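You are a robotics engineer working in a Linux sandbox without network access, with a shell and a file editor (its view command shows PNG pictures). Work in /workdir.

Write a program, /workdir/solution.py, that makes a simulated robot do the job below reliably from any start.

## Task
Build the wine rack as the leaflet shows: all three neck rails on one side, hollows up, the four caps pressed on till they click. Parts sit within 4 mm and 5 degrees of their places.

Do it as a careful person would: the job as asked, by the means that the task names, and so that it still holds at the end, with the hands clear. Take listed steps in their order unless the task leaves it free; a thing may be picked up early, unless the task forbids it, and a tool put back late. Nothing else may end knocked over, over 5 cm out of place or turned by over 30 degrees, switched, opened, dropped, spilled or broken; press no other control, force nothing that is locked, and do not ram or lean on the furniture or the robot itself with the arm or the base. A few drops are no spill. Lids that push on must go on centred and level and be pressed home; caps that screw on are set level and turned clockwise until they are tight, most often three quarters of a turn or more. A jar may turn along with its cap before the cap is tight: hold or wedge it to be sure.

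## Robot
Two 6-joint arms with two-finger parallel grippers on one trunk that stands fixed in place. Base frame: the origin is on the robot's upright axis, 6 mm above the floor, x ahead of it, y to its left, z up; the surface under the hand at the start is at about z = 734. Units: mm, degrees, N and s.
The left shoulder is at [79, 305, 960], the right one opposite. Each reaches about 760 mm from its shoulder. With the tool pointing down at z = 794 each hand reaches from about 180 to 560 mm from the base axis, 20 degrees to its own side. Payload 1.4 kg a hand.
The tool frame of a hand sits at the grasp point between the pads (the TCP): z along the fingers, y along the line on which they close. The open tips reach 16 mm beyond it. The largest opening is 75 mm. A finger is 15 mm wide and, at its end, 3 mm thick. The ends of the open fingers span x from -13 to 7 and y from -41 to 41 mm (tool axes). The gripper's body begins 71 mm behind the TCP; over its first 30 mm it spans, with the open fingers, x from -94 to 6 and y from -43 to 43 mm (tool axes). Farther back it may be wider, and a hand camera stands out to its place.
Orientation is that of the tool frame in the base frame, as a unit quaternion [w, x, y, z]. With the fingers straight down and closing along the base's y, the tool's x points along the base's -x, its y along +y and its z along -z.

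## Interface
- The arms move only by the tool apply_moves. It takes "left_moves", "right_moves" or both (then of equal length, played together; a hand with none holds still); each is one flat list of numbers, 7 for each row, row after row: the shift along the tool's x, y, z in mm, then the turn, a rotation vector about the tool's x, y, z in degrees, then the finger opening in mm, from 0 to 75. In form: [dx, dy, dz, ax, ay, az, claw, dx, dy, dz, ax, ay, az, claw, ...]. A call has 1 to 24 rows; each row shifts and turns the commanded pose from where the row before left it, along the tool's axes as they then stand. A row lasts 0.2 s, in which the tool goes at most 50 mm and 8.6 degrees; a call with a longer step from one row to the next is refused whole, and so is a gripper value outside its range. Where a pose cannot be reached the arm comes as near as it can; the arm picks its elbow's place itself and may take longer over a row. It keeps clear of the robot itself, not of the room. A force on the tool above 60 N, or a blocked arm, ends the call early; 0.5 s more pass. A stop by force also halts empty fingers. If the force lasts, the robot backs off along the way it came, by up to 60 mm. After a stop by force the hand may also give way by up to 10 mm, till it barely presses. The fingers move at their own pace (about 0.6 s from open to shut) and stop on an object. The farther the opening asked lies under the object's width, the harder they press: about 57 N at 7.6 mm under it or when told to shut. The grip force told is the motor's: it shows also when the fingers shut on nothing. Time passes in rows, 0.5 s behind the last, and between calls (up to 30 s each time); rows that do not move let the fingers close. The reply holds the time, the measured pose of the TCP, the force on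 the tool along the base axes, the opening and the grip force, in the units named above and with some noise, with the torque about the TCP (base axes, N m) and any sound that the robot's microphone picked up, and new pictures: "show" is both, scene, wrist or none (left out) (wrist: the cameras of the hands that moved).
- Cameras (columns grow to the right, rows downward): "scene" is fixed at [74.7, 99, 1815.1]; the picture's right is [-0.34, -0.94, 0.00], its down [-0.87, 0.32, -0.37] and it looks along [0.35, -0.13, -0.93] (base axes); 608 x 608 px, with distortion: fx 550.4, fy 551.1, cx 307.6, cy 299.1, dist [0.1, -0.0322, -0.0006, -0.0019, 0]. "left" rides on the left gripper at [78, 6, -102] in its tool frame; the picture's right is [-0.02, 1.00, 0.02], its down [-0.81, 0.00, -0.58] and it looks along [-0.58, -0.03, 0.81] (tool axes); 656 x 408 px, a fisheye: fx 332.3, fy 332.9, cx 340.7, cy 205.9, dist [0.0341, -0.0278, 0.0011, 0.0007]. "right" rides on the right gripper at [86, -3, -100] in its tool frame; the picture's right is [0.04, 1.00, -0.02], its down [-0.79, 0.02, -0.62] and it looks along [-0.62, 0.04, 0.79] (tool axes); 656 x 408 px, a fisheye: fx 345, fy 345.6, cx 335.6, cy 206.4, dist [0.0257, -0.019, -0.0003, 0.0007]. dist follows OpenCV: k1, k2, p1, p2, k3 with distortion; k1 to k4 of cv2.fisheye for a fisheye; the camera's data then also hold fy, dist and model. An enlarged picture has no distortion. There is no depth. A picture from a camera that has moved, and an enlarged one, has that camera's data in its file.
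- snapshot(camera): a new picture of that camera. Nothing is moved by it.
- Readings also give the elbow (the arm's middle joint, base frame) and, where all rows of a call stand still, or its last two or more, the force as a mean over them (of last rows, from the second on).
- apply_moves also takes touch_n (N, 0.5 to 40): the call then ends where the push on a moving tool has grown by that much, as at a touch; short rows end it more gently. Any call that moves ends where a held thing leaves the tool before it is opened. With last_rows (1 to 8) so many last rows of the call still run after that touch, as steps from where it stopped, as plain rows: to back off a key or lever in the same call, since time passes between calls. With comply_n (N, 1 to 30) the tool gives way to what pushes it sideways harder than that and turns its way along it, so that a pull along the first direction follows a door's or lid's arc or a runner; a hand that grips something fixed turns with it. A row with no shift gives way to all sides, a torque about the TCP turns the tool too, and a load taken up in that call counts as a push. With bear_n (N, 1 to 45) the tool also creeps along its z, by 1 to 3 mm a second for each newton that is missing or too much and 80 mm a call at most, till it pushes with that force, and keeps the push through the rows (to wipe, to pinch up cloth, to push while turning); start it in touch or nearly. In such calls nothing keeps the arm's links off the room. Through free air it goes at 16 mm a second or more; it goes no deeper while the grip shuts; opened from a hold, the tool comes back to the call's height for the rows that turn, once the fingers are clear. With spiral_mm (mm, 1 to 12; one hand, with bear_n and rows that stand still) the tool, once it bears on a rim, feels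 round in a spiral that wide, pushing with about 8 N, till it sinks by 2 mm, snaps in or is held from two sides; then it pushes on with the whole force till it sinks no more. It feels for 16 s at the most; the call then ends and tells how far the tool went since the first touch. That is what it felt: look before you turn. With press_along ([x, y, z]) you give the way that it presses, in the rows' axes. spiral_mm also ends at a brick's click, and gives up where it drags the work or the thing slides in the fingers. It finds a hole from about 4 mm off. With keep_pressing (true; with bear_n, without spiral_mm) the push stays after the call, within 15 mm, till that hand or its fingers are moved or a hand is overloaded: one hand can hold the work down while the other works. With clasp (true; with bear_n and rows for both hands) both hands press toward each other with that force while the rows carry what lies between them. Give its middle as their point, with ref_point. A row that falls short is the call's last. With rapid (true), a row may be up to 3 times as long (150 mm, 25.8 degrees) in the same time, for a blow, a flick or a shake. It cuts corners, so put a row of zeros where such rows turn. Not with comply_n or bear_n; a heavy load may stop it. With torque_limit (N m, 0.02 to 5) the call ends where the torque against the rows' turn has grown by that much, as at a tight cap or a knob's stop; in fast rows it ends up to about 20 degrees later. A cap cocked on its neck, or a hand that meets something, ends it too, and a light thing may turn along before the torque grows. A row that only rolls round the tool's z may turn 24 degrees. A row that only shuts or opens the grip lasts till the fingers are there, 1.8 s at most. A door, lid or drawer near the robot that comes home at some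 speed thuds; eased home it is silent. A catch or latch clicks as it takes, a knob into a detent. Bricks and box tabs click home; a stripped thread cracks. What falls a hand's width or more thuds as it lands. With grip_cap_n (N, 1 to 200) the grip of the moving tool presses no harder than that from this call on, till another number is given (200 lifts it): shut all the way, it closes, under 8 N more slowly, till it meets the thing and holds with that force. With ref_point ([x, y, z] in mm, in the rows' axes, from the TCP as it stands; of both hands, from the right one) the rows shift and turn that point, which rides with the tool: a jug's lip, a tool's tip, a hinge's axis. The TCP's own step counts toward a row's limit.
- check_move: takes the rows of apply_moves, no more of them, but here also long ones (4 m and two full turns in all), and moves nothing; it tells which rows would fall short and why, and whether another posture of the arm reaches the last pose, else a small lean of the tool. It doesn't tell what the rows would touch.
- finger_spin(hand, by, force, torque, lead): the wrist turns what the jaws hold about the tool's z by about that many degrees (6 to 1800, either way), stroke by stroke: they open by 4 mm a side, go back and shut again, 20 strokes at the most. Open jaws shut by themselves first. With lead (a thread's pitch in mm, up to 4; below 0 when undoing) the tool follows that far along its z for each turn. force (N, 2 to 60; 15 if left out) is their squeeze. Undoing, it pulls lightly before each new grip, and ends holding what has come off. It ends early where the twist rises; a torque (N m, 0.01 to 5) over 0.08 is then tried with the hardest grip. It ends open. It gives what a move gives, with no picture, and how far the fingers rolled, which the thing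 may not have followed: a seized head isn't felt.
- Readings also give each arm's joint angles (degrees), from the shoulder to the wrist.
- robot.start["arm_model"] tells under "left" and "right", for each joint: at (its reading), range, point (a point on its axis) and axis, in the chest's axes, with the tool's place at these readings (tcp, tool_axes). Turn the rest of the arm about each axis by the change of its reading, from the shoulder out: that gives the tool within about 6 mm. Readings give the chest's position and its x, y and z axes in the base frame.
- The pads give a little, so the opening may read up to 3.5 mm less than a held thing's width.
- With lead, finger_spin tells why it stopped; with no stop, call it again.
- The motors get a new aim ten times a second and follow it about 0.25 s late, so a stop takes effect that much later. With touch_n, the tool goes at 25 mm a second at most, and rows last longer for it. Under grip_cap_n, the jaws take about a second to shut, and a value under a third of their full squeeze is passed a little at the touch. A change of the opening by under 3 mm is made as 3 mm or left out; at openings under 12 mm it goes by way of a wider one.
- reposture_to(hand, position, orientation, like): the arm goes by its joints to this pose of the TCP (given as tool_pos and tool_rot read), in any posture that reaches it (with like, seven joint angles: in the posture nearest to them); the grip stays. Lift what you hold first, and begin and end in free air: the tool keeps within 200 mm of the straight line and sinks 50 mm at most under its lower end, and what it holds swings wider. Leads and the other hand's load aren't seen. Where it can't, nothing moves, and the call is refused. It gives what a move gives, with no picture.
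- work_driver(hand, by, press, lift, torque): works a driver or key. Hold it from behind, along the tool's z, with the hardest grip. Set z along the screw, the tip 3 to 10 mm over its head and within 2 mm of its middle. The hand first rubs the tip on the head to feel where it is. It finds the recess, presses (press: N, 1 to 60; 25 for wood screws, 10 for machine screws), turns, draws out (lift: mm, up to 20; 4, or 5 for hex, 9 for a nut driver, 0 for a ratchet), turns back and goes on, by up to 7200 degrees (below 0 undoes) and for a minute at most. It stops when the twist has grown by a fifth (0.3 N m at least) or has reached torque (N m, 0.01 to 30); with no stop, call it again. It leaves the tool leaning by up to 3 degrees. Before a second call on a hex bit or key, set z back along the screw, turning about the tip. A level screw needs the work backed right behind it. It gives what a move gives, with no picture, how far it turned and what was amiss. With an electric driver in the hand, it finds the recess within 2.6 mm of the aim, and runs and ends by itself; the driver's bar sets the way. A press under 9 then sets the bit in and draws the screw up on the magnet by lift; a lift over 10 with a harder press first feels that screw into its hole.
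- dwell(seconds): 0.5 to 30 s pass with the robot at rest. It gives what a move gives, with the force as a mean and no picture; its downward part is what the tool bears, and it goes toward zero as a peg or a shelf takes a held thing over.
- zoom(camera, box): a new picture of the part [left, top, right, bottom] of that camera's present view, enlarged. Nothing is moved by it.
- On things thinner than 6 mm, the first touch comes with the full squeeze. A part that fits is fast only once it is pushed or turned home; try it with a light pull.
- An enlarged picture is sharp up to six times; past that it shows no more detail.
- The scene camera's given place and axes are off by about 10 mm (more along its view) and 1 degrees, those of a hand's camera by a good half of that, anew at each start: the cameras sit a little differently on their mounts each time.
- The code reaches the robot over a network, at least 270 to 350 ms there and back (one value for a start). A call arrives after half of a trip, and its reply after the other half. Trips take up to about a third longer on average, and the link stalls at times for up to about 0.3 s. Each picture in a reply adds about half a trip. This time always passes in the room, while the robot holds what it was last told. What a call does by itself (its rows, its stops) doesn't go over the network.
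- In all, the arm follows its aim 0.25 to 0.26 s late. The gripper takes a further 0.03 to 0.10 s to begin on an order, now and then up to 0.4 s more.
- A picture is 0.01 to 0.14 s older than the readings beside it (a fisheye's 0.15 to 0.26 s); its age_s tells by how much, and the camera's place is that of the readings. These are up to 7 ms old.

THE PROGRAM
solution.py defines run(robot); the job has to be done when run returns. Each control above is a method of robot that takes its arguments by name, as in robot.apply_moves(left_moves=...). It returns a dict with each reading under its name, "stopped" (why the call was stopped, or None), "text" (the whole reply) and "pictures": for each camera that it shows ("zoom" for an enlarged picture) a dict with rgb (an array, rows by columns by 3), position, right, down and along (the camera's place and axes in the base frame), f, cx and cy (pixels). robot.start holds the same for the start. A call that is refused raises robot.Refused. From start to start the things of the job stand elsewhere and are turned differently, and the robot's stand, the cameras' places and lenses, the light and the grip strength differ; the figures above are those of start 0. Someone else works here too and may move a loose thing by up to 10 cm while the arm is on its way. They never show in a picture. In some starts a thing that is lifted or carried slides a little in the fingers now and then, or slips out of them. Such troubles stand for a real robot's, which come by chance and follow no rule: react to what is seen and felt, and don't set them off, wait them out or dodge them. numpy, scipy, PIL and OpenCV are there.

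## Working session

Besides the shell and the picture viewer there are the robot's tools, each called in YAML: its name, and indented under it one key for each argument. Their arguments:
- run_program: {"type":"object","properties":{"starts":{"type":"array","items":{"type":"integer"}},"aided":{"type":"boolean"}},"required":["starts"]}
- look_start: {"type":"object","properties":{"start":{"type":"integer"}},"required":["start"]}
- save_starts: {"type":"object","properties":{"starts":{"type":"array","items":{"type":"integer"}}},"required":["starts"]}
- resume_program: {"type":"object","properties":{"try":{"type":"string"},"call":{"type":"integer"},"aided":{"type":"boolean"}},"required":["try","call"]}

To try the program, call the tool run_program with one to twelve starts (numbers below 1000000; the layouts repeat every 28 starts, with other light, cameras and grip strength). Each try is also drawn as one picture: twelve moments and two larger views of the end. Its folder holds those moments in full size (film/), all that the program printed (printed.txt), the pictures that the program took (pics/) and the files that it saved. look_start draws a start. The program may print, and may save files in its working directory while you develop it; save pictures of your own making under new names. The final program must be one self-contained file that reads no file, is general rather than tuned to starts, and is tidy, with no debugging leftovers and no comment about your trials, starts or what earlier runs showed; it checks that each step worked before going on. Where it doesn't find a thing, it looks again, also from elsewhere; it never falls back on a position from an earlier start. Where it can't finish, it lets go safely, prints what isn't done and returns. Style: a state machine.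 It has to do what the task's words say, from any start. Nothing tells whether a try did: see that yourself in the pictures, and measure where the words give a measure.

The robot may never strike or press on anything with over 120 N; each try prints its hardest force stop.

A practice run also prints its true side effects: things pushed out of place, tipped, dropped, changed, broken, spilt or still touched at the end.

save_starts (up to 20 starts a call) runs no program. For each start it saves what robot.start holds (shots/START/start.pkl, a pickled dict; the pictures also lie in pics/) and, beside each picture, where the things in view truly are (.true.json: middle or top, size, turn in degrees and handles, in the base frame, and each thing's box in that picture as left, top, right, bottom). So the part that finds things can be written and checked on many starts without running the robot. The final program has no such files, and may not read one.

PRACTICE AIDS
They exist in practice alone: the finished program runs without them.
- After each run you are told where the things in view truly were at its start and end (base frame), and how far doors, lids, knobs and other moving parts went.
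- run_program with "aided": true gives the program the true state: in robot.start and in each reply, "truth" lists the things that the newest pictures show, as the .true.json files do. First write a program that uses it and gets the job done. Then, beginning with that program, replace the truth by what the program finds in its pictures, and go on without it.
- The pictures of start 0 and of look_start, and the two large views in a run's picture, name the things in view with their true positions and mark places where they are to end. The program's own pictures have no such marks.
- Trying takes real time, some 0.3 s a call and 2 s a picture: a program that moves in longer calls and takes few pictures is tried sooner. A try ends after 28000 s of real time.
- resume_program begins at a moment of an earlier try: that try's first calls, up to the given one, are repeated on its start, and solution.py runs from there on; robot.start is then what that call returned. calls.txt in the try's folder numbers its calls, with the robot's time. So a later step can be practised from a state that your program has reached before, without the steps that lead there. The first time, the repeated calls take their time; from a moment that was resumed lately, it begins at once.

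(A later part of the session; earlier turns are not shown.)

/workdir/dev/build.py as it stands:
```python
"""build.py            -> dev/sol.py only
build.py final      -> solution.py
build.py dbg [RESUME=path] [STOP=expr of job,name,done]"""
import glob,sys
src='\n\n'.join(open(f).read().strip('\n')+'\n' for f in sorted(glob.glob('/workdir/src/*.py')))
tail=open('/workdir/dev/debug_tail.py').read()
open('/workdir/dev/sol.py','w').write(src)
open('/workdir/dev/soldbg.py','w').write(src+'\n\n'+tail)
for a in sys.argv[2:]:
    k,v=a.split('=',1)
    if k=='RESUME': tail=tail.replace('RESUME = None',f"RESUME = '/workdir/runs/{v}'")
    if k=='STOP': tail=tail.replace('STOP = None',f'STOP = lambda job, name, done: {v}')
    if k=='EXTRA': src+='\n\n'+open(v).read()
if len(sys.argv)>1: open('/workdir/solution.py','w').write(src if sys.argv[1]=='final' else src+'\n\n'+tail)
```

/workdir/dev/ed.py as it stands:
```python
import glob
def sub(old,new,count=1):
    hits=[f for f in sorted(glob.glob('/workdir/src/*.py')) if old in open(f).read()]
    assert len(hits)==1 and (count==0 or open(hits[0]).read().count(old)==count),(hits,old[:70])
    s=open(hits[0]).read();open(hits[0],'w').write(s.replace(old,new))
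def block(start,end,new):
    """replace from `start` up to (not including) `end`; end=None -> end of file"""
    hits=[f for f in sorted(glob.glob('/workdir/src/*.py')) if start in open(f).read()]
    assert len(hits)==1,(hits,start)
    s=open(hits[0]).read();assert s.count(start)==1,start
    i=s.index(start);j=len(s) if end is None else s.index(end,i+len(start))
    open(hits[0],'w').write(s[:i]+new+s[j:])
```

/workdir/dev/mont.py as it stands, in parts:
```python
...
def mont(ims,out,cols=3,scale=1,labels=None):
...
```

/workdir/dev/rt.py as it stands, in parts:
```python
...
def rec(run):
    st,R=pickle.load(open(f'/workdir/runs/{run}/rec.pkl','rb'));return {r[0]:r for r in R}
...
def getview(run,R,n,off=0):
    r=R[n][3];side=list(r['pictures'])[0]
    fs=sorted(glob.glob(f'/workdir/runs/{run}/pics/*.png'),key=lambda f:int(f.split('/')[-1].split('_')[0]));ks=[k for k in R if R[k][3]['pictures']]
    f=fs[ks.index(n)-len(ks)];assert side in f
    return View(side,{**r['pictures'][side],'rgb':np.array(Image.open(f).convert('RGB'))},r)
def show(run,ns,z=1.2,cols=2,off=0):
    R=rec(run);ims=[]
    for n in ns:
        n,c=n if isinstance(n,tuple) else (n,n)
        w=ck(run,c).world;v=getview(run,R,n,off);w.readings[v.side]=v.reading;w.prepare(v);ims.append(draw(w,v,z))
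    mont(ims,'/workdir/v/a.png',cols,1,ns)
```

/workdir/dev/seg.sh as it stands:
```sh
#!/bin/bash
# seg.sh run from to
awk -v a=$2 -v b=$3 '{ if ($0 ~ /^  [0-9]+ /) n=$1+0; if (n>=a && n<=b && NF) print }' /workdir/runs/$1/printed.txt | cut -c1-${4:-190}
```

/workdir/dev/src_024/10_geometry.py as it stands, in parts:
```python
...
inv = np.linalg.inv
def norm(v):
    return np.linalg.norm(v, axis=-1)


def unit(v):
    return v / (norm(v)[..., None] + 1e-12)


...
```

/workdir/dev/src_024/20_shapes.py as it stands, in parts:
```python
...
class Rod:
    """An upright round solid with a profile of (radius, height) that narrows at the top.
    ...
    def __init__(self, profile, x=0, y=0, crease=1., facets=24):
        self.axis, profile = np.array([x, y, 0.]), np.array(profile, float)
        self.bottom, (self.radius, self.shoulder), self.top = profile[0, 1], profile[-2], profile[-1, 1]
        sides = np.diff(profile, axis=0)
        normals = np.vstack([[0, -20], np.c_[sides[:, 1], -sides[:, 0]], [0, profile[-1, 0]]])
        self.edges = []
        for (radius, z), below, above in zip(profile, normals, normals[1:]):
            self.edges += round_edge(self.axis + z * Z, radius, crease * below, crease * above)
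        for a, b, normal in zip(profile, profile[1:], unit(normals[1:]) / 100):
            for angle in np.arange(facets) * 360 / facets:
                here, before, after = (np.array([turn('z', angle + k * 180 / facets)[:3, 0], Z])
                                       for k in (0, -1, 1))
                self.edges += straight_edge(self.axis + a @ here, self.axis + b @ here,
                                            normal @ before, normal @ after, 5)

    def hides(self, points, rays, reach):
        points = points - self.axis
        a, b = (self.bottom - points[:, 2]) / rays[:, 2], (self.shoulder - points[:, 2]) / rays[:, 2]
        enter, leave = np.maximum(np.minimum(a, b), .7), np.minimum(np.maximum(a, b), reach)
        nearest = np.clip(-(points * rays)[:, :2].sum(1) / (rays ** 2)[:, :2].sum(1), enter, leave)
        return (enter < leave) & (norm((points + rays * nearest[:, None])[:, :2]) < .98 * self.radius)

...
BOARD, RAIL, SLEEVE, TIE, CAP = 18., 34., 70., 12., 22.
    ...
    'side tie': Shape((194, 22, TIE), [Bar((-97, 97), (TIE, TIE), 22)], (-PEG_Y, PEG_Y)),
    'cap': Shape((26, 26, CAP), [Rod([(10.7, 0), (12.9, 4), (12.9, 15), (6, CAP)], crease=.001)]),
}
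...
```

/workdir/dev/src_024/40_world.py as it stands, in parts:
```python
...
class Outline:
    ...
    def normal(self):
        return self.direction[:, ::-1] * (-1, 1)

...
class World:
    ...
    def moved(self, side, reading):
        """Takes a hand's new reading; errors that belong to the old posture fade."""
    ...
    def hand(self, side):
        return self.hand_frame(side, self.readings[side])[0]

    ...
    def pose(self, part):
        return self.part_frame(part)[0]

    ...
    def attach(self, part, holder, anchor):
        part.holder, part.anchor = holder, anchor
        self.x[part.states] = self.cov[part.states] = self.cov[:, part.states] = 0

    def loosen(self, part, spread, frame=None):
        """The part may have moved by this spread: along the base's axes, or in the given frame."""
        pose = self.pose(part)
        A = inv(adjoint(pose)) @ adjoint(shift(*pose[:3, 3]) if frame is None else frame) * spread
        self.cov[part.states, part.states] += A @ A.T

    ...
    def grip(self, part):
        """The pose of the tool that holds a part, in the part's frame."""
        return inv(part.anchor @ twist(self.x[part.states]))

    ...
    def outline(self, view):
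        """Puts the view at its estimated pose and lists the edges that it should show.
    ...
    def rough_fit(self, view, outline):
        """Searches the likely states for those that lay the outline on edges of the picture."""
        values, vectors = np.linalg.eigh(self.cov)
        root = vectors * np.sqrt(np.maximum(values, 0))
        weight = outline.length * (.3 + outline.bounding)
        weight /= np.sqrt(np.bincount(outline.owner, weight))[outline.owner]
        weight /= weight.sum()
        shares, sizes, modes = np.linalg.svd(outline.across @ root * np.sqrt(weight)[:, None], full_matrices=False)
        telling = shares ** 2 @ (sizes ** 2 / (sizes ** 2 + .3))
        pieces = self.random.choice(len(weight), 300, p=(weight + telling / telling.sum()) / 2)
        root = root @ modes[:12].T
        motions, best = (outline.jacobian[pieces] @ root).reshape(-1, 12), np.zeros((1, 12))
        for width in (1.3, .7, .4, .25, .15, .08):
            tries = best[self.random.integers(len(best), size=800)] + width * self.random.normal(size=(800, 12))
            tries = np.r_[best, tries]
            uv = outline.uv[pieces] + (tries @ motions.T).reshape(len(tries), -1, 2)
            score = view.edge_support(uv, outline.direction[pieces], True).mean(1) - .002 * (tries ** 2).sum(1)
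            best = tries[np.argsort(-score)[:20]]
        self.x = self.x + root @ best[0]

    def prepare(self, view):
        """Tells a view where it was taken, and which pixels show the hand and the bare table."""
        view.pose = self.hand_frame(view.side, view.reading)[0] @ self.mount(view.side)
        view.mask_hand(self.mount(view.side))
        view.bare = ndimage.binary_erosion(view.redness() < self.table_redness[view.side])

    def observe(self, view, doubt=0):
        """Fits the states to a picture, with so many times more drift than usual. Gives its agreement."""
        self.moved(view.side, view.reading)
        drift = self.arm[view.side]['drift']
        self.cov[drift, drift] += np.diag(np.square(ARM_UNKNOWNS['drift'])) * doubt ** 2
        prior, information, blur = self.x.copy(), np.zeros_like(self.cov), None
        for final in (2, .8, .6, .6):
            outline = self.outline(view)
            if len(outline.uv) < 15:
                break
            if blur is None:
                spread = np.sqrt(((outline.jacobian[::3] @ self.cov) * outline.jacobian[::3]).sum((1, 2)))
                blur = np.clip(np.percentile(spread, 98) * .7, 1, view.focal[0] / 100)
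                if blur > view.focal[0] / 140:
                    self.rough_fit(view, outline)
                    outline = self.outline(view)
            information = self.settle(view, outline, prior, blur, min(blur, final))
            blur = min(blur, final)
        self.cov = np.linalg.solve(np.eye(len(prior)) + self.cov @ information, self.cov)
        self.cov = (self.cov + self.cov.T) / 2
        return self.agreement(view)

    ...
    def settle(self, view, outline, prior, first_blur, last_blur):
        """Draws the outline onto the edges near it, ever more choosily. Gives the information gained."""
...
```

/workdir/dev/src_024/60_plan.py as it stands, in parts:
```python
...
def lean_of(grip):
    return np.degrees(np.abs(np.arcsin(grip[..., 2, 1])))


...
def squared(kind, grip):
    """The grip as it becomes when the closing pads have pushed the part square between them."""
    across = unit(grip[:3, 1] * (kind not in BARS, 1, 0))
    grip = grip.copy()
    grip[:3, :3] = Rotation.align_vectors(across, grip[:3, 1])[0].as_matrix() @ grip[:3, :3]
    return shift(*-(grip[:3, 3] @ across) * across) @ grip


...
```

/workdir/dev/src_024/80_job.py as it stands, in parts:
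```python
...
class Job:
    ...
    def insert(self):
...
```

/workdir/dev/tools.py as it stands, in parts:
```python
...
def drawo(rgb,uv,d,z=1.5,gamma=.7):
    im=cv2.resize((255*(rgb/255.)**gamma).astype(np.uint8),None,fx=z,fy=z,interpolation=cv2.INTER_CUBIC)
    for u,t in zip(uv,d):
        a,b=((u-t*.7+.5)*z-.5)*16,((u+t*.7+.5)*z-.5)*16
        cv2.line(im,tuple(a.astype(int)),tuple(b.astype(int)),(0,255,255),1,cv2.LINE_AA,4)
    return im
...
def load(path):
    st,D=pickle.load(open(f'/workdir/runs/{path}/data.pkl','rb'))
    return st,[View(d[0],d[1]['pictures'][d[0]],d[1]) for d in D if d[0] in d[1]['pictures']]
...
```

View /workdir/v/a.png

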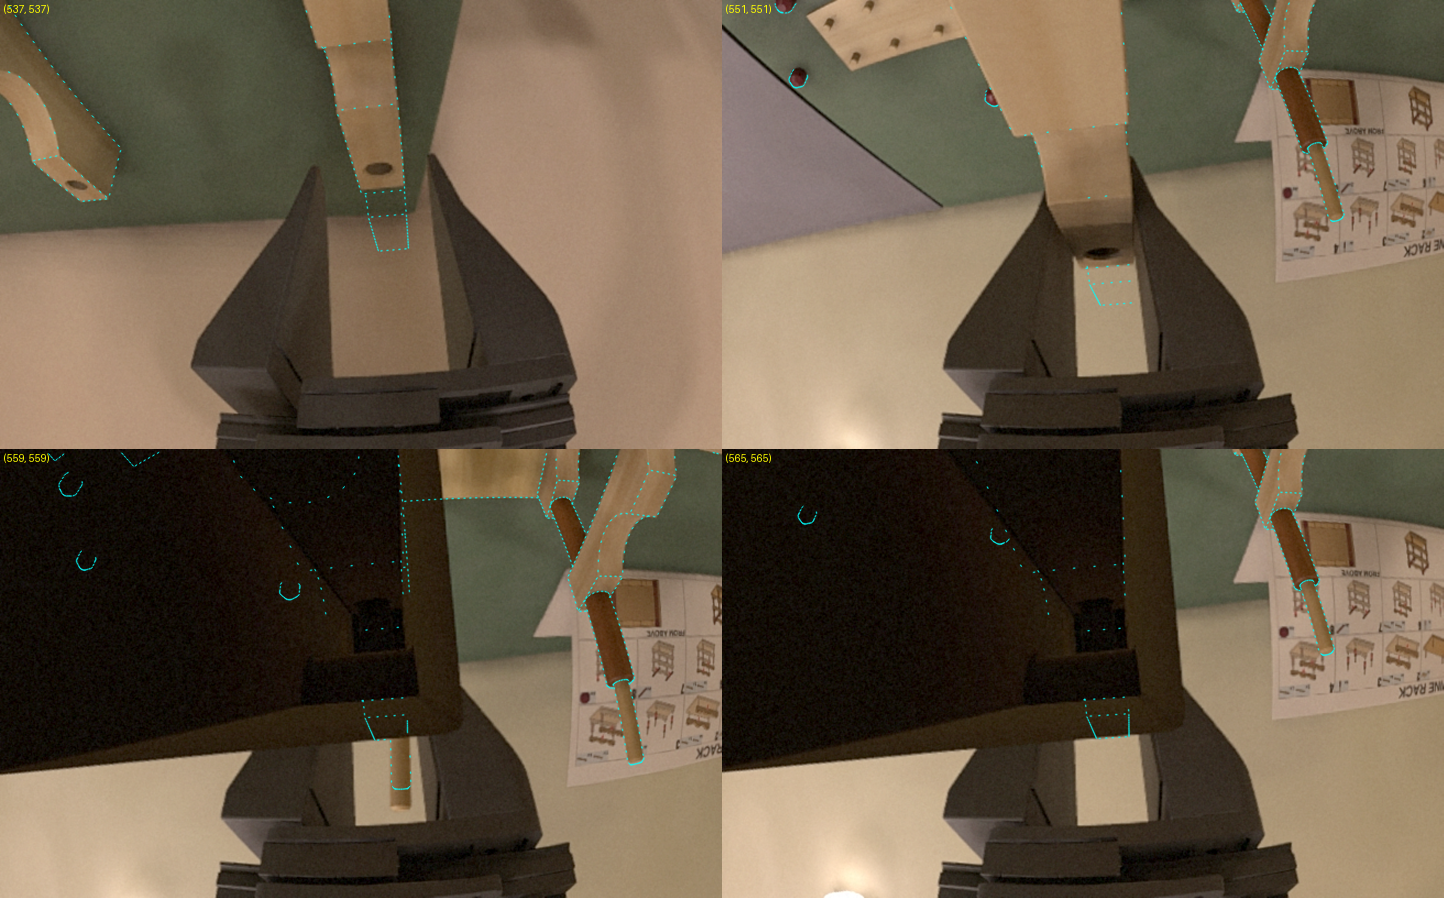

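```bash
cd /workdir && sed -i 's/| cut -c1/| uniq -w 60 | cut -c1/' dev/seg.sh; dev/seg.sh 024_start115 106 160 170 | awk '!/see/ || !p {print} {p=/see/}'
```

```text
  106 r3 gap31.1 F[-9.6 -4.8 3.8] grip[-0.6 -0.2 -1.4 0.3 0.2 0.1] 
  107 r3 gap31.1 F[-7.3 -3.2 6.9] grip[-0.7 -0.7 -1.1 0.3 0.2 -0.0] 
  108 r3 gap31.1 F[0.4 0.0 6.3] grip[0.2 -0.3 -0.7 0.2 0.2 0.0] 
  109 r4 gap22.2 F[2.6 0.8 3.8] grip[-1.2 0.2 1.2 -0.2 -0.7 0.0] 
  110 r4 gap22.2 F[9.0 4.0 -2.3] goal[-115.4 -211.9 6.3 10.9 -7.0 -66.2] 
  111 r2 gap22.2 F[6.1 2.5 -1.8] goal[-115.4 -212.0 6.3 10.9 -7.0 -66.2] 
    see base(0,0.80)[0.0 -0.0 0.0 0.0 0.0 0.0] cap(38,0.19)[0.0 0.0 0.0 0.0 -0.0 0.0] low: s0.9584
  112 r4 gap22.2 F[-6.4 -3.2 1.6] goal[-114.7 -213.1 3.5 10.9 -7.0 -66.2] 
  113 r4 gap41.1 F[6.0 2.8 -0.5] goal[-112.6 -212.7 4.0 11.1 -7.4 -65.9] 
CHOOSE #113 done 0 t485 
SEARCH #113 done 0 t485 
  114 r19 gap41.1 F[8.1 0.4 1.6] 
  115 r19 gap41.1 F[3.8 -1.9 1.7] 
  116 r18 gap41.1 F[2.7 -3.2 3.5] 
  117 r18 gap41.1 F[1.6 -2.0 1.4] 
  118 l22 gap36.6 F[-6.2 0.3 -2.2] 
  119 l21 gap36.6 F[-8.6 4.6 -1.4] 
  120 l21 gap36.6 F[-3.0 2.1 0.1] 
  121 l4 gap74.7 F[6.7 -4.1 -0.2] 
  122 l2 gap74.7 F[5.7 -3.6 -0.2] 
    see base(0,0.80)[-0.6 -3.7 0.5 -0.3 0.3 0.3] low: s16(408,0.26) s0.9576
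  123 l22 gap74.7 F[3.7 -2.4 0.4] 
  124 l22 gap74.7 F[-3.4 0.2 -2.0] 
  125 l21 gap74.7 F[1.2 0.3 0.6] 
  126 r21 gap41.1 F[-4.5 2.6 -2.8] 
  127 r21 gap41.1 F[-5.9 -0.9 -1.5] 
  128 r21 gap41.1 F[-7.0 -4.0 -1.3] 
  129 r4 gap75.1 F[-2.6 -1.4 -0.4] 
  130 r2 gap75.1 F[-2.6 -1.5 -0.5] 
    see base(0,0.80)[-0.9 -2.0 -0.7 -0.1 0.2 -0.1] low: s0.9579
CHOOSE #130 done 0 t538 
REACH #130 done 0 t545 right cap cost 12 tilt 44 lean 12 at [-7.8 -2.4 19.9] from [699.0 -57.8 735.5] to spot [556.6 23.4 735.5]
  131 r4 gap41.1 F[0.1 0.1 0.1] grip[-13.8 -2.5 -181.6 21.3 10.8 7.4] 
  132 r18 gap41.1 F[1.6 1.1 0.7] grip[-0.1 2.6 -49.2 0.3 -0.1 0.0] 
  133 r2 gap41.1 F[1.9 1.1 0.7] grip[-0.6 2.5 -49.1 0.3 -0.2 0.0] 
    see base(0,0.80)[0.2 0.5 0.0 -0.0 -0.0 -0.1] cap(59,0.95)[0.2 4.3 -0.0 0.0 0.0 -0.0] low: s0.9579
GRASP #133 done 0 t555 
  134 r3 gap41.1 F[-4.5 -2.7 0.4] grip[-1.1 5.2 -49.9 -0.3 0.1 -0.2] 
  135 r4 gap41.1 F[-7.7 -3.9 1.4] grip[0.7 3.7 -36.7 -0.0 -0.2 0.1] 
  136 r2 gap41.1 F[-5.7 -3.0 1.0] grip[0.7 3.6 -36.7 -0.0 -0.2 0.1] 
    see base(0,0.80)[0.6 0.3 0.2 0.0 -0.0 0.1] cap(61,0.96)[0.7 1.8 0.1 0.0 0.0 0.1] low: s0.9579
  137 r3 gap41.1 F[-8.3 -4.0 1.7] grip[-0.0 3.8 -29.8 0.2 -0.1 0.0] 
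  138 r4 gap41.1 F[-8.6 -3.6 1.6] grip[-0.9 1.3 -17.1 -0.2 0.2 0.2] 
  139 r4 gap41.1 F[-8.1 -3.7 1.4] grip[0.0 0.2 -5.0 0.1 0.1 -0.2] 
  140 r4 gap31.1 F[2.1 0.7 0.0] grip[1.5 -0.0 -4.4 0.1 0.1 -0.2] 
  141 r3 gap31.1 F[-8.2 -4.2 3.0] grip[-1.7 -0.4 -1.2 0.3 -0.0 -0.0] 
  142 r3 gap31.1 F[0.0 -0.1 4.1] grip[-1.4 -1.1 -0.8 0.3 -0.3 -0.0] 
  143 r3 gap31.1 F[-3.7 -1.5 5.5] grip[-0.2 -0.2 -0.7 0.3 -0.2 -0.0] 
  144 r4 gap17.8 F[-6.8 -3.5 3.7] grip[-1.1 0.5 0.8 -0.1 -0.4 -0.2] 
TROUBLE the fingers missed the cap ['grasp']
Trouble: the fingers missed the cap.
RECOVER #144 done 0 t568 
  145 l3 gap74.7 F[-1.2 0.2 -0.6] 
  146 r4 gap0.0 F[-4.8 -1.7 1.0] grip[-2.8 -1.4 1.0 -0.1 -0.7 -0.1] stopped in row 4 (right hand): the held thing left the tool; the commanded pose is now the measured on
TROUBLE stopped in row 4 (right hand): the held thing left the tool; the commanded pose is now the measured one ['recover', 'relax', 'send']
Trouble: stopped in row 4 (right hand): the held thing left the tool; the commanded pose is now the measured one.
RECOVER #146 done 0 t571 
  147 l3 gap74.7 F[-1.1 -0.1 -0.0] 
  148 r3 gap0.0 F[-1.6 -0.4 0.3] grip[-2.7 -1.4 1.0 -0.1 -0.7 -0.1] 
  149 r4 gap40.3 F[-1.9 0.9 0.9] grip[-3.8 6.9 0.6 -1.6 -1.0 0.3] 
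CHOOSE #149 done 0 t575 
SEARCH #149 done 0 t575 
  150 r14 gap40.3 F[3.5 0.5 -1.2] 
  151 r13 gap40.3 F[8.7 3.9 0.3] 
  152 r4 gap75.1 F[-3.0 -1.4 -0.8] 
  153 r2 gap75.1 F[-3.2 -1.4 -0.7] 
    see base(479,0.90)[-2.0 -3.8 0.3 -0.1 0.0 -0.0] low: s0.9584
  154 r21 gap75.1 F[-0.6 0.6 -3.3] 
  155 r21 gap75.1 F[2.4 -2.3 1.7] 
  156 r20 gap75.1 F[1.2 -0.8 0.7] 
  157 l3 gap74.7 F[-1.0 0.7 -0.5] 
  158 r5 gap75.1 F[0.1 -0.2 -1.8] 
  159 r7 gap75.1 F[-0.0 0.3 1.3] 
  160 l20 gap74.7 F[-5.0 0.0 -3.0] 
```

```bash
cd /workdir/dev && ./seg.sh 024_start115 92 106 170 | awk '!/see/ || !p {print} {p=/see/}'; ./seg.sh 024_start115 160 200 170 | awk '!/see/ || !p {print} {p=/see/}' | grep -v -E '^  [0-9]+ [lr][12][0-9]'; python -c "
from rt import *
R=rec('024_start115');print([k for k in R if R[k][3]['pictures'] and 90<k<200])
ks=[k for k in R if R[k][3]['pictures'] and 90<k<112]
show('024_start115',[(ks[-2],ks[-2]),(111,111),(136,136),(153,153)],z=1.1)"
```

```text
  92 l19 gap36.6 F[-0.4 -0.9 0.4] 
  93 l19 gap36.6 F[1.3 1.1 0.0] 
  94 l18 gap36.6 F[1.7 0.1 1.0] 
  95 r4 gap40.7 F[0.2 1.1 -1.1] grip[205.0 -284.9 -649.1 37.8 32.5 70.2] 
  96 r23 gap40.7 F[-2.5 2.4 -2.3] grip[37.4 -373.1 -477.4 34.4 21.6 37.1] 
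  97 r23 gap40.7 F[1.4 -0.1 -0.3] grip[-87.5 -187.8 -214.6 16.0 6.9 10.7] 
  98 r23 gap40.7 F[-0.5 -0.1 2.2] grip[-0.5 3.6 -49.6 0.3 -0.1 -0.2] 
  99 r2 gap40.7 F[0.3 0.4 1.6] grip[-0.5 3.6 -49.6 0.3 -0.1 -0.2] 
    see base(0,0.80)[-1.0 0.7 -0.1 0.1 0.0 -0.2] cap(60,0.95)[-0.8 -1.8 -0.5 -0.1 0.1 -0.2] low: s0.9584
GRASP #99 done 0 t466 
  100 r4 gap40.7 F[-9.3 -3.8 1.4] grip[0.1 3.0 -35.2 -0.1 0.0 0.0] 
  101 r2 gap40.7 F[-5.7 -2.4 1.1] grip[-0.4 2.6 -35.3 -0.1 0.0 0.0] 
    see base(0,0.80)[-0.6 -0.4 0.4 0.0 0.0 -0.1] cap(62,0.96)[0.9 -1.3 0.4 -0.0 0.0 -0.1] low: s0.9584
  102 r3 gap40.7 F[-8.1 -3.6 1.4] grip[-0.5 3.5 -30.1 -0.1 0.1 -0.0] 
  103 r4 gap40.7 F[-9.1 -3.7 1.9] grip[0.7 1.2 -17.2 -0.1 -0.2 0.1] 
  104 r4 gap40.7 F[-9.9 -4.7 1.8] grip[-0.5 1.1 -5.2 0.1 -0.1 0.1] 
  105 r4 gap30.7 F[-5.4 -2.5 1.5] grip[-0.2 0.9 -5.4 0.3 0.1 0.0] 
  106 r3 gap31.1 F[-9.6 -4.8 3.8] grip[-0.6 -0.2 -1.4 0.3 0.2 0.1] 
  163 l2 gap74.7 F[-3.9 2.7 0.9] 
    see base(0,0.80)[0.4 0.9 -0.2 0.1 -0.1 -0.1] low: s0.9586
CHOOSE #163 done 0 t613 
REACH #163 done 0 t619 left neck rail cost 3 tilt 0 lean 0 at [4.2 -0.0 22.2] from [468.0 157.0 736.0] to seat [415.2 87.2 753.3]
  164 l4 gap36.6 F[-2.9 2.2 0.4] grip[-222.9 107.1 -80.8 -28.2 -50.8 -53.1] 
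  166 l2 gap36.6 F[1.7 -1.0 -0.9] grip[-1.5 -0.5 -49.9 0.1 0.1 0.1] 
    see base(613,0.88)[0.4 -0.4 0.5 0.1 -0.0 -0.0] neck rail(682,0.69)[0.5 -0.1 0.2 0.1 -0.0 0.2] low: s0.9586
GRASP #166 done 0 t630 
  167 l4 gap36.6 F[-0.9 0.1 1.9] grip[0.3 0.5 -37.7 -0.1 0.0 0.2] 
  168 l6 gap36.6 F[0.9 -0.5 0.9] grip[-0.2 -0.0 -4.3 -0.2 0.0 -0.1] 
  169 l3 gap36.6 F[-1.2 -0.2 1.1] grip[-0.2 -0.5 -0.5 0.3 -0.1 -0.1] 
  170 l4 gap20.4 F[-0.9 0.1 0.7] grip[-0.3 -0.5 -0.5 0.3 -0.1 0.1] 
  171 l4 gap20.4 F[2.9 -1.6 -2.6] goal[55.1 -67.5 -9.5 0.1 0.0 -0.9] 
  172 l2 gap20.4 F[2.8 -1.2 -2.1] goal[55.2 -67.5 -9.5 0.1 0.0 -0.9] 
    see base(580,0.91)[0.0 -0.1 0.1 -0.0 -0.1 0.0] neck rail(448,0.99)[-0.2 -0.1 -0.6 -0.1 0.1 0.0] low: s0.9586
CARRY #172 done 0 t641 
  174 l2 gap20.4 F[-0.6 0.1 -1.8] goal[-1.0 -0.2 65.2 0.2 -0.0 -0.1] 
    see base(404,0.96)[-0.4 0.4 -0.0 0.0 0.0 -0.1] neck rail(446,0.94)[-0.5 0.0 -0.4 -0.0 0.3 -0.1] low: s0.9586
INSERT #174 done 0 t648 
  175 l3 gap20.4 F[1.7 -1.1 0.0] goal[-0.1 0.1 60.5 0.1 0.2 -0.1] 
  176 l3 gap20.4 F[2.7 -1.4 -1.3] goal[0.1 1.3 57.3 -0.0 -0.1 0.1] 
  177 l3 gap20.4 F[-2.0 1.2 -1.8] goal[-0.4 0.1 58.3 -0.1 -0.0 0.1] 
  178 l2 gap20.4 F[-1.1 0.6 -1.7] goal[-0.4 0.1 58.3 -0.1 -0.1 0.1] 
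    see base(450,0.98)[-0.5 0.2 -0.0 -0.0 -0.0 -0.2] neck rail(446,0.86)[0.1 -0.0 0.1 -0.1 -0.0 -0.0] low: s0.9586
  179 l6 gap20.4 F[-0.1 0.1 0.1] goal[-0.0 -0.1 50.5 -0.2 0.1 0.0] 
  180 l6 gap20.4 F[0.7 -0.9 0.4] goal[0.5 -1.1 39.8 -0.2 0.0 0.0] 
  181 l6 gap20.4 F[-0.2 -0.1 1.0] goal[0.1 -1.2 29.9 -0.2 0.0 -0.1] 
  182 l6 gap20.4 F[-0.1 0.2 0.6] goal[-0.2 -1.1 19.9 -0.2 0.0 -0.1] 
  183 l6 gap20.4 F[-0.7 0.3 0.8] goal[0.3 -1.5 9.7 -0.2 0.0 -0.1] 
  184 l6 gap20.4 F[-1.0 0.5 1.9] goal[-0.4 -1.5 -0.4 -0.1 0.2 -0.1] 
RELEASE #184 done 0 t671 
  185 l2 gap20.4 F[-0.9 0.6 1.2] goal[-0.4 -1.4 -0.4 -0.1 0.2 -0.1] 
    see base(471,0.99)[0.4 -1.5 -0.0 0.0 -0.0 -0.1] neck rail(447,0.81)[0.1 0.0 0.1 0.0 -0.1 0.1] low: s0.9586
  186 l3 gap20.4 F[-2.1 1.4 -0.4] goal[-1.5 -0.3 0.1 -0.1 0.1 0.1] 
  187 l4 gap37.4 F[-0.5 -0.1 -0.3] goal[-1.5 -0.3 0.1 -0.1 0.1 0.1] 
WITHDRAW #187 done 1 t677 
  188 l5 gap37.4 F[0.5 -0.4 -1.8] 
  189 l2 gap37.4 F[0.1 -0.0 -1.7] 
    see base(1480,0.94)[-0.5 0.1 0.5 0.0 -0.0 -0.1] neck rail(750,0.90)[-0.9 0.2 0.2 0.0 0.0 -0.1] low: s0.9586
CHOOSE #189 done 1 t680 
REACH #189 done 1 t683 right side tie cost 5 tilt 30 lean 0 at [-6.4 0.0 19.4] from [634.6 -306.8 735.9] to spot [503.2 78.1 735.9]
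  192 r4 gap37.0 F[-0.2 -1.6 1.2] grip[237.3 346.5 -425.4 30.0 19.0 125.9] 
  196 r2 gap37.0 F[-5.7 0.6 0.3] grip[2.6 -0.5 -49.4 -0.0 0.1 0.6] 
    see base(148,0.93)[-3.8 -4.7 -1.0 -0.2 0.2 -0.1] side tie(404,0.97)[-0.4 -6.1 1.6 -0.3 -0.0 -0.4] low: s0.9598
GRASP #196 done 1 t706 
  197 r3 gap37.0 F[1.8 -0.5 0.5] grip[-0.3 -0.0 -50.0 -0.0 0.1 -0.3] 
  198 r4 gap37.0 F[-5.3 0.2 1.0] grip[-0.0 0.9 -36.8 0.1 0.0 -0.3] 
  199 r6 gap37.0 F[0.9 -0.3 -0.2] grip[1.0 -0.3 -3.6 -0.2 -0.0 0.2] 
  200 r3 gap37.0 F[2.4 -0.3 -1.2] grip[-0.2 -0.4 -5.2 0.1 0.1 0.1] 
[91, 99, 101, 111, 122, 130, 133, 136, 153, 163, 166, 172, 174, 178, 185, 189, 196]
```

View /workdir/v/a.png

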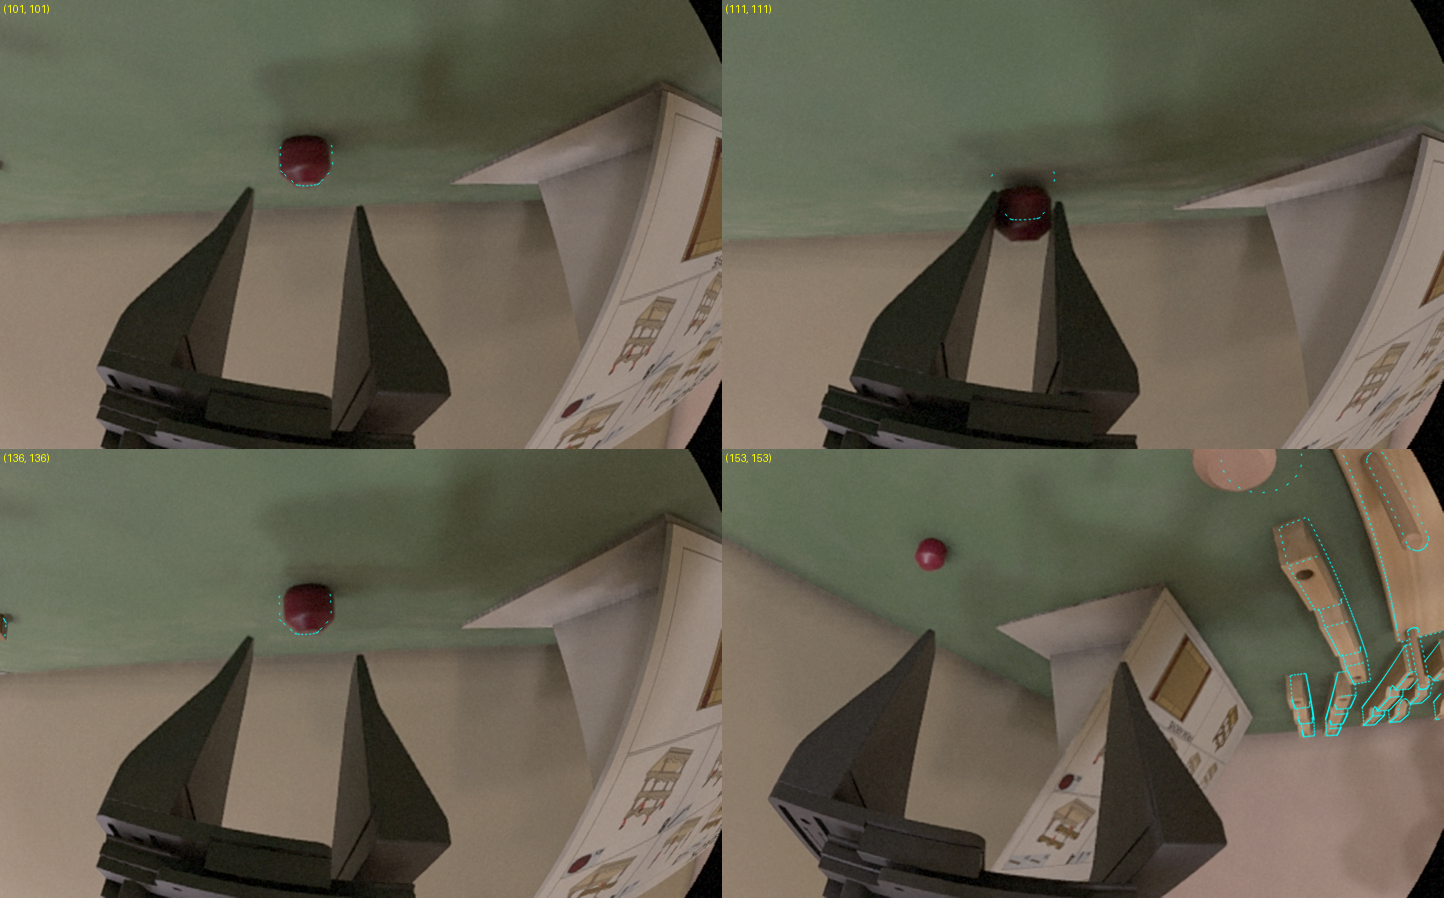

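```bash
cd /workdir/dev && cat > t33.py <<'EOF'
from rt import *
for run in sorted(glob.glob('/workdir/runs/024*')):
    run=run.split('/')[-1];R=rec(run);out=[]
    for f in sorted(glob.glob(f'/workdir/runs/{run}/ck*_grasp.pkl')):
        n=int(f.split('/ck')[1][:4]);
        class U(pickle.Unpickler):
            def persistent_load(s,name): return getattr(sol,name)
        d=U(open(f,'rb')).load();e=d['errand'];w=d['world']
        if e.part.kind!='cap': continue
        v=getview(run,R,n);w.prepare(v);p0=w.pose(e.part)[:3,3];eye=v.pose[:3,3]
        w.cov[:]=0;w.loosen(e.part,np.array([6,6,6,0,0,0.]));w.parts=[e.part]
        for blur in (3,1.5,.8,.6):
            o=w.outline(v);w.settle(v,o,w.x.copy(),blur,blur)
        p1=w.pose(e.part)[:3,3]
        k=n+1
        while R[k][3][e.side+'_finger_gap']>27.5*w.scale: k+=1
        out.append(f"{n}{e.side[0]}:el{np.degrees(np.arcsin(unit(eye-p0)[2])):.0f} d{norm(p1-eye)-norm(p0-eye):+.1f} g{R[k][3][e.side+'_finger_gap']/w.scale:.1f}")
    print(run[-3:],' | '.join(out))
EOF
python t33.py
```

```text
112 588r:el27 d+1.9 g23.9 | 615r:el41 d+2.9 g24.1 | 646r:el31 d+3.8 g23.9 | 673r:el41 d+2.3 g23.9
113 42r:el52 d+1.3 g24.8 | 61r:el53 d+1.2 g24.8 | 584r:el24 d+1.9 g24.3 | 614r:el43 d+2.9 g24.8 | 639r:el24 d+1.0 g24.8 | 666r:el43 d+1.8 g24.8
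114 72r:el69 d+2.4 g24.3 | 95l:el21 d+1.4 g24.3 | 119l:el24 d+0.2 g24.3
115 99r:el21 d+2.6 g23.2 | 133r:el20 d+3.3 g18.6 | 683r:el29 d+3.3 g24.7 | 715r:el48 d+3.4 g24.7 | 740r:el39 d+3.1 g24.3
117 130r:el22 d+3.0 g23.9 | 152r:el22 d+1.5 g23.9 | 683l:el88 d-0.5 g24.2 | 726r:el26 d+2.8 g24.2 | 753r:el31 d+3.5 g24.7 | 789l:el28 d+2.4 g24.4 | 815l:el29 d+2.7 g24.2
118 71r:el19 d+2.5 g23.5 | 558r:el26 d+1.9 g23.8 | 585r:el40 d+2.8 g23.8 | 611r:el45 d+1.7 g24.2 | 639r:el36 d+2.7 g24.2
121 99l:el34 d+4.0 g24.3 | 612l:el28 d+3.1 g24.3 | 645r:el33 d+1.4 g24.3 | 673r:el29 d+3.0 g24.3 | 705r:el45 d+1.1 g24.3
122 92r:el72 d+3.0 g24.3 | 629r:el26 d+1.0 g24.4 | 659r:el35 d+2.4 g24.1 | 686r:el35 d+2.7 g24.3 | 703r:el34 d+2.2 g24.1 | 735l:el36 d+3.1 g24.1
123 570r:el25 d-0.3 g23.9 | 602l:el29 d+2.5 g24.1 | 632l:el24 d+2.9 g24.1 | 694l:el24 d+0.6 g23.9 | 723l:el39 d+4.9 g24.2
125 611r:el25 d+0.9 g23.8 | 628r:el24 d-0.5 g23.9 | 656r:el29 d+3.9 g23.8 | 690l:el88 d-0.8 g24.0 | 722r:el40 d+1.6 g23.8
```

```bash
cd /workdir/dev && cat >> rt.py <<'EOF'
def raw(f):
    class U(pickle.Unpickler):
        def persistent_load(s,name): return getattr(sol,name)
    return U(open(f,'rb')).load()
def cks(run,state): return [(int(f.split('/ck')[1][:4]),f) for f in sorted(glob.glob(f'/workdir/runs/{run}/ck*_{state}.pkl'))]
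def runs(p): return [r.split('/')[-1] for r in sorted(glob.glob(f'/workdir/runs/{p}*'))]
EOF
cat > t34.py <<'EOF'
from rt import *
for run in runs(sys.argv[1]):
    R=rec(run);out=[]
    for n,f in cks(run,'grasp'):
        d=raw(f);e=d['errand'];w=d['world']
        if e.part.kind!='cap': continue
        k=n+1
        while R[k][3][e.side+'_finger_gap']>27.5*w.scale or not R[k][3]['pictures']: k+=1
        if k>n+22: continue
        v=getview(run,R,k);w.moved(e.side,v.reading);w.attach(e.part,e.side,inv(e.grip));w.prepare(v);p0=inv(e.grip)@[0,0,9,1]
        w.cov[:]=0;w.loosen(e.part,np.array([6,.5,6,6,6,0.]),w.hand(e.side));w.parts=[e.part]
        A=w.observe(v);T=inv(w.grip(e.part));p1=T@[0,0,9,1]
        ti=np.degrees(np.arcsin(-e.grip[2,0]))
        out.append(f"{k}{e.side[0]} t{ti:.0f} l{lean_of(e.grip):.0f} {(p1-p0)[[0,2]].round(1)} dt{np.degrees(np.arcsin(-T[0,2]))-ti:.0f} {A[e.part][1]:.1f}")
    print(run[-3:],' | '.join(out))
EOF
python t34.py 024
```

```text
112 594r t40 l0 [0. 0.] dt-0 0.2 | 621r t25 l0 [0. 0.] dt-0 0.2 | 652r t35 l0 [-0. -0.] dt-0 0.9 | 679r t25 l0 [0. 0.] dt0 0.9
113 48r t10 l0 [-0. -0.] dt0 0.7 | 68r t10 l0 [-0. -0.] dt0 0.2 | 592r t40 l0 [0. 0.] dt0 0.9 | 620r t20 l0 [-0.  0.] dt0 0.9 | 646r t40 l0 [0. 0.] dt0 0.2 | 674r t20 l0 [-0.  0.] dt-0 0.7
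114 79r t-5 l0 [ 0. -0.] dt0 0.7 | 108l t43 l16 [-0. -0.] dt0 0.2 | 133l t42 l20 [-0.  0.] dt-0 0.2
115 111r t44 l12 [-0.  0.] dt0 0.2 | 690r t35 l0 [ 0. -0.] dt0 0.9 | 721r t15 l0 [0. 0.] dt-0 0.9 | 748r t25 l0 [-0.  0.] dt0 0.2
117 141r t42 l20 [-0.  0.] dt-0 0.6 | 164r t42 l20 [-0.  0.] dt-0 0.3 | 691l t-25 l0 [-0.  0.] dt-0 0.9 | 732r t40 l0 [0. 0.] dt0 0.5 | 762r t35 l0 [ 0. -0.] dt-0 0.2 | 795l t40 l0 [0. 0.] dt0 0.4 | 823l t40 l0 [0. 0.] dt0 0.9
118 81r t44 l24 [-0. -0.] dt0 0.3 | 565r t40 l0 [-0.  0.] dt0 0.5 | 591r t25 l0 [-0.  0.] dt0 0.4 | 617r t20 l0 [0. 0.] dt-0 0.8 | 645r t30 l0 [0. 0.] dt0 0.2
121 105l t35 l0 [ 0. -0.] dt-0 0.4 | 620l t40 l0 [0. 0.] dt-0 0.3 | 652r t35 l0 [ 0. -0.] dt0 0.5 | 680r t40 l0 [-0.  0.] dt-0 0.3 | 712r t20 l0 [-0.  0.] dt0 0.1
122 99r t-10 l0 [0. 0.] dt-0 0.9 | 637r t40 l0 [0. 0.] dt0 0.3 | 665r t30 l0 [-0.  0.] dt-0 0.2 | 692r t30 l0 [0. 0.] dt0 0.9 | 710r t30 l0 [0. 0.] dt0 0.2 | 741l t30 l0 [-0.  0.] dt-0 0.2
123 577r t40 l0 [0. 0.] dt0 0.8 | 610l t35 l0 [0. 0.] dt0 0.4 | 638l t40 l0 [0. 0.] dt0 0.3 | 703l t40 l0 [0. 0.] dt0 0.7 | 730l t25 l0 [-0.  0.] dt0 0.9
125 618r t40 l0 [0. 0.] dt0 0.3 | 635r t40 l0 [0. 0.] dt0 0.9 | 663r t35 l0 [0. 0.] dt0 0.2 | 699l t-25 l0 [-0.  0.] dt-0 0.1 | 732r t25 l0 [-0.  0.] dt0 0.2
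```

```bash
cd /workdir/dev && python - <<'EOF'
from ed import *
sub("if len(outline.uv) < 15:","if len(outline.uv) < 4:")
sub("Rod([(10.7, 0), (12.9, 4), (12.9, 15), (6, CAP)], crease=.001)","Rod([(10.6, 0), (12.75, 4), (12.75, 15), (6, CAP)], crease=.001)")
EOF
python build.py; python t34.py 024
```

```text
Traceback (most recent call last):
  File "/workdir/dev/t34.py", line 12, in <module>
    A=w.observe(v);T=inv(w.grip(e.part));p1=T@[0,0,9,1]
  File "/workdir/dev/sol.py", line 739, in observe
    self.rough_fit(view, outline)
    ~~~~~~~~~~~~~~^^^^^^^^^^^^^^^
  File "/workdir/dev/sol.py", line 714, in rough_fit
    uv = outline.uv[pieces] + (tries @ motions.T).reshape(len(tries), -1, 2)
         ~~~~~~~~~~~~~~~~~~~^~~~~~~~~~~~~~~~~~~~~~~~~~~~~~~~~~~~~~~~~~~~~~~~
ValueError: operands could not be broadcast together with shapes (300,2) (801,250,2) 
```

```bash
cd /workdir/dev && python - <<'EOF'
from ed import *
sub("""        motions, best = (outline.jacobian[pieces] @ root).reshape(-1, 12), np.zeros((1, 12))
        for width in (1.3, .7, .4, .25, .15, .08):
            tries = best[self.random.integers(len(best), size=800)] + width * self.random.normal(size=(800, 12))
            tries = np.r_[best, tries]
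""","""        motions, best = np.concatenate(outline.jacobian[pieces] @ root), np.zeros_like(root[:1])
        for width in (1.3, .7, .4, .25, .15, .08):
            tries = np.r_[best, self.random.normal(self.random.choice(best, 800), width)]
""")
EOF
python build.py; python t34.py 024
```

```text
112 594r t40 l0 [-0.7 -0.4] dt-1 0.9 | 621r t25 l0 [-0.  -1.2] dt-5 0.9 | 652r t35 l0 [ 1.  -0.6] dt1 0.9 | 679r t25 l0 [0.  0.2] dt-0 0.7
113 48r t10 l0 [ 1.  -1.6] dt-3 0.9 | 68r t10 l0 [ 1.8 -0.6] dt-2 0.9 | 592r t40 l0 [-0.1  0.4] dt-0 0.9 | 620r t20 l0 [ 1.4 -1.2] dt-3 0.9 | 646r t40 l0 [1.7 0.4] dt-0 0.9 | 674r t20 l0 [ 1.  -1.6] dt-3 0.9
114 79r t-5 l0 [ 1.7 -2.9] dt-2 0.9 | 108l t43 l16 [-2.4 -1.4] dt1 0.7 | 133l t42 l20 [-2.3 -4.7] dt-2 0.9
115 111r t44 l12 [-2.2 -2. ] dt1 0.9 | 690r t35 l0 [ 0.  -0.2] dt-0 0.9 | 721r t15 l0 [ 0.2 -0.1] dt-3 0.9 | 748r t25 l0 [1.7 0.5] dt1 0.9
117 141r t42 l20 [ 1.  -1.9] dt2 0.8 | 164r t42 l20 [ 1.8 -0.7] dt2 0.9 | 691l t-25 l0 [-0.3  1.2] dt2 0.9 | 732r t40 l0 [ 1.3 -0.6] dt1 0.9 | 762r t35 l0 [-1.1 -0.5] dt-0 0.9 | 795l t40 l0 [-1.7 -1.5] dt-1 0.9 | 823l t40 l0 [0.  0.4] dt-0 0.9
118 81r t44 l24 [1.8 0.1] dt2 0.7 | 565r t40 l0 [-0.4 -0.4] dt-0 0.9 | 591r t25 l0 [ 1.9 -1.3] dt2 0.9 | 617r t20 l0 [ 1.8 -1.5] dt-2 0.9 | 645r t30 l0 [ 0.2 -1.3] dt-0 0.7
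121 105l t35 l0 [-3.2 -1.9] dt-1 0.9 | 620l t40 l0 [-0.9 -1.4] dt1 0.9 | 652r t35 l0 [ 1.7 -1.1] dt1 0.9 | 680r t40 l0 [-2.5 -0.7] dt-4 0.9 | 712r t20 l0 [ 0.6 -1.9] dt-3 0.9
122 99r t-10 l0 [ 1.3 -1. ] dt-1 0.9 | 637r t40 l0 [ 0.3 -1.4] dt0 0.9 | 665r t30 l0 [1.  0.7] dt-0 0.9 | 692r t30 l0 [-0.2  0.5] dt-0 0.9 | 710r t30 l0 [0.9 0.7] dt-0 0.9 | 741l t30 l0 [ 0.5 -1.6] dt-1 0.9
123 577r t40 l0 [ 0.3 -0.7] dt0 0.7 | 610l t35 l0 [ 0. -1.] dt-0 0.9 | 638l t40 l0 [-1.9 -1.4] dt-2 0.9 | 703l t40 l0 [ 0.1 -0.5] dt-2 0.9 | 730l t25 l0 [ 0.7 -0.8] dt1 0.9
125 618r t40 l0 [-0.3 -1. ] dt1 0.9 | 635r t40 l0 [ 0.  -0.6] dt0 0.9 | 663r t35 l0 [ 0.6 -2.1] dt2 0.9 | 699l t-25 l0 [ 0.3 -2.3] dt0 0.9 | 732r t25 l0 [1.6 0.4] dt1 0.9
```

```bash
cd /workdir/dev && cat > /tmp/z.py <<'EOF'
import sys; sys.path.insert(0,'/workdir/dev')
from rt import *
ims=[]
for run,n,k in (('024_start115',99,111),('024_start115',683,690),('024_start117',130,141),('024_start118',71,81)):
    R=rec(run);d=raw(f'/workdir/runs/{run}/ck{n:04d}_grasp.pkl');e=d['errand'];w=d['world']
    v=getview(run,R,k);w.moved(e.side,v.reading);w.attach(e.part,e.side,inv(squared('cap',e.grip)));w.prepare(v)
    w.cov[:]=0;w.loosen(e.part,np.array([8,.5,8,8,8,0.]),w.hand(e.side));w.parts=[e.part]
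    A=w.observe(v);T=inv(w.grip(e.part));print((T@[0,0,9,1]).round(1),T[:3,2],A[e.part])
    o=w.outline(v);w.parts=[];f=w.outline(v)
    im=drawo(v.rgb,np.r_[o.uv,f.uv],np.r_[o.direction,f.direction],3,.5);c=(o.uv.mean(0)*3).astype(int);ims.append(im[c[1]-150:c[1]+130,c[0]-150:c[0]+150])
mont(ims,'/workdir/v/a.png',4,1)
EOF
python /tmp/z.py
```

```text
[ 1.  -0.5 10.3  1. ] [-0.72  0.03 -0.7 ] (np.float64(37.356204449095635), np.float64(0.7884898083701146))
[ 0.3 -0.  11.9  1. ] [-0.57  0.   -0.82] (np.float64(36.05155971492279), np.float64(0.9120502460219682))
[ 6.2 -0.5 12.9  1. ] [-0.73  0.03 -0.69] (np.float64(41.87454650076114), np.float64(0.7930286763993899))
[ 8.1  1.1 15.2  1. ] [-0.78 -0.05 -0.63] (np.float64(42.09461728235871), np.float64(0.6444941311089049))
```

View /workdir/v/a.png

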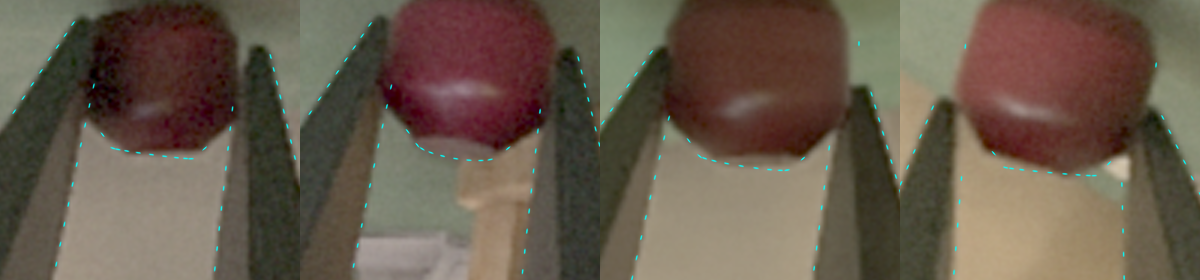

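```bash
cd /workdir/dev && python - <<'EOF'
from ed import *
sub("""        self.bottom, (self.radius, self.shoulder), self.top = profile[0, 1], profile[-2], profile[-1, 1]
""","""        self.radius, (self.bottom, self.foot, self.shoulder, self.top) = profile[-2, 0], profile[[0, -3, -2, -1], 1]
""")
sub("a, b = (self.bottom - points[:, 2]) / rays[:, 2]","a, b = (self.foot - points[:, 2]) / rays[:, 2]")
EOF
python build.py; sed -i 's/c\[1\]-150:c\[1\]+130/c[1]-140:c[1]+140/; s/71,81))/71,81),("024_start123",632,638),("024_start121",99,105),("024_start113",42,48),("024_start117",683,691))/' /tmp/z.py; python /tmp/z.py; python t34.py 024 | cut -c1-200;  python t33.py
```

```text
Traceback (most recent call last):
  File "/tmp/z.py", line 2, in <module>
    from rt import *
  File "/workdir/dev/rt.py", line 2, in <module>
    from tools import *
  File "/workdir/dev/tools.py", line 3, in <module>
    from sol import *
  File "/workdir/dev/sol.py", line 323, in <module>
    PEDESTALS = [Rod([(60, 872), (60, 1020)], *foot[:2]) for foot in FOOT.values()]
                 ~~~^^^^^^^^^^^^^^^^^^^^^^^^^^^^^^^^^^^^
  File "/workdir/dev/sol.py", line 232, in __init__
    self.radius, (self.bottom, self.foot, self.shoulder, self.top) = profile[-2, 0], profile[[0, -3, -2, -1], 1]
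                                                                                     ~~~~~~~^^^^^^^^^^^^^^^^^^^^
IndexError: index -3 is out of bounds for axis 0 with size 2
Traceback (most recent call last):
  File "/workdir/dev/t34.py", line 1, in <module>
    from rt import *
  File "/workdir/dev/rt.py", line 2, in <module>
    from tools import *
  File "/workdir/dev/tools.py", line 3, in <module>
    from sol import *
  File "/workdir/dev/sol.py", line 323, in <module>
    PEDESTALS = [Rod([(60, 872), (60, 1020)], *foot[:2]) for foot in FOOT.values()]
                 ~~~^^^^^^^^^^^^^^^^^^^^^^^^^^^^^^^^^^^^
  File "/workdir/dev/sol.py", line 232, in __init__
    self.radius, (self.bottom, self.foot, self.shoulder, self.top) = profile[-2, 0], profile[[0, -3, -2, -1], 1]
                                                                                     ~~~~~~~^^^^^^^^^^^^^^^^^^^^
IndexError: index -3 is out of bounds for axis 0 with size 2
Traceback (most recent call last):
  File "/workdir/dev/t33.py", line 1, in <module>
    from rt import *
  File "/workdir/dev/rt.py", line 2, in <module>
    from tools import *
  File "/workdir/dev/tools.py", line 3, in <module>
    from sol import *
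  File "/workdir/dev/sol.py", line 323, in <module>
    PEDESTALS = [Rod([(60, 872), (60, 1020)], *foot[:2]) for foot in FOOT.values()]
                 ~~~^^^^^^^^^^^^^^^^^^^^^^^^^^^^^^^^^^^^
  File "/workdir/dev/sol.py", line 232, in __init__
    self.radius, (self.bottom, self.foot, self.shoulder, self.top) = profile[-2, 0], profile[[0, -3, -2, -1], 1]
                                                                                     ~~~~~~~^^^^^^^^^^^^^^^^^^^^
IndexError: index -3 is out of bounds for axis 0 with size 2
```

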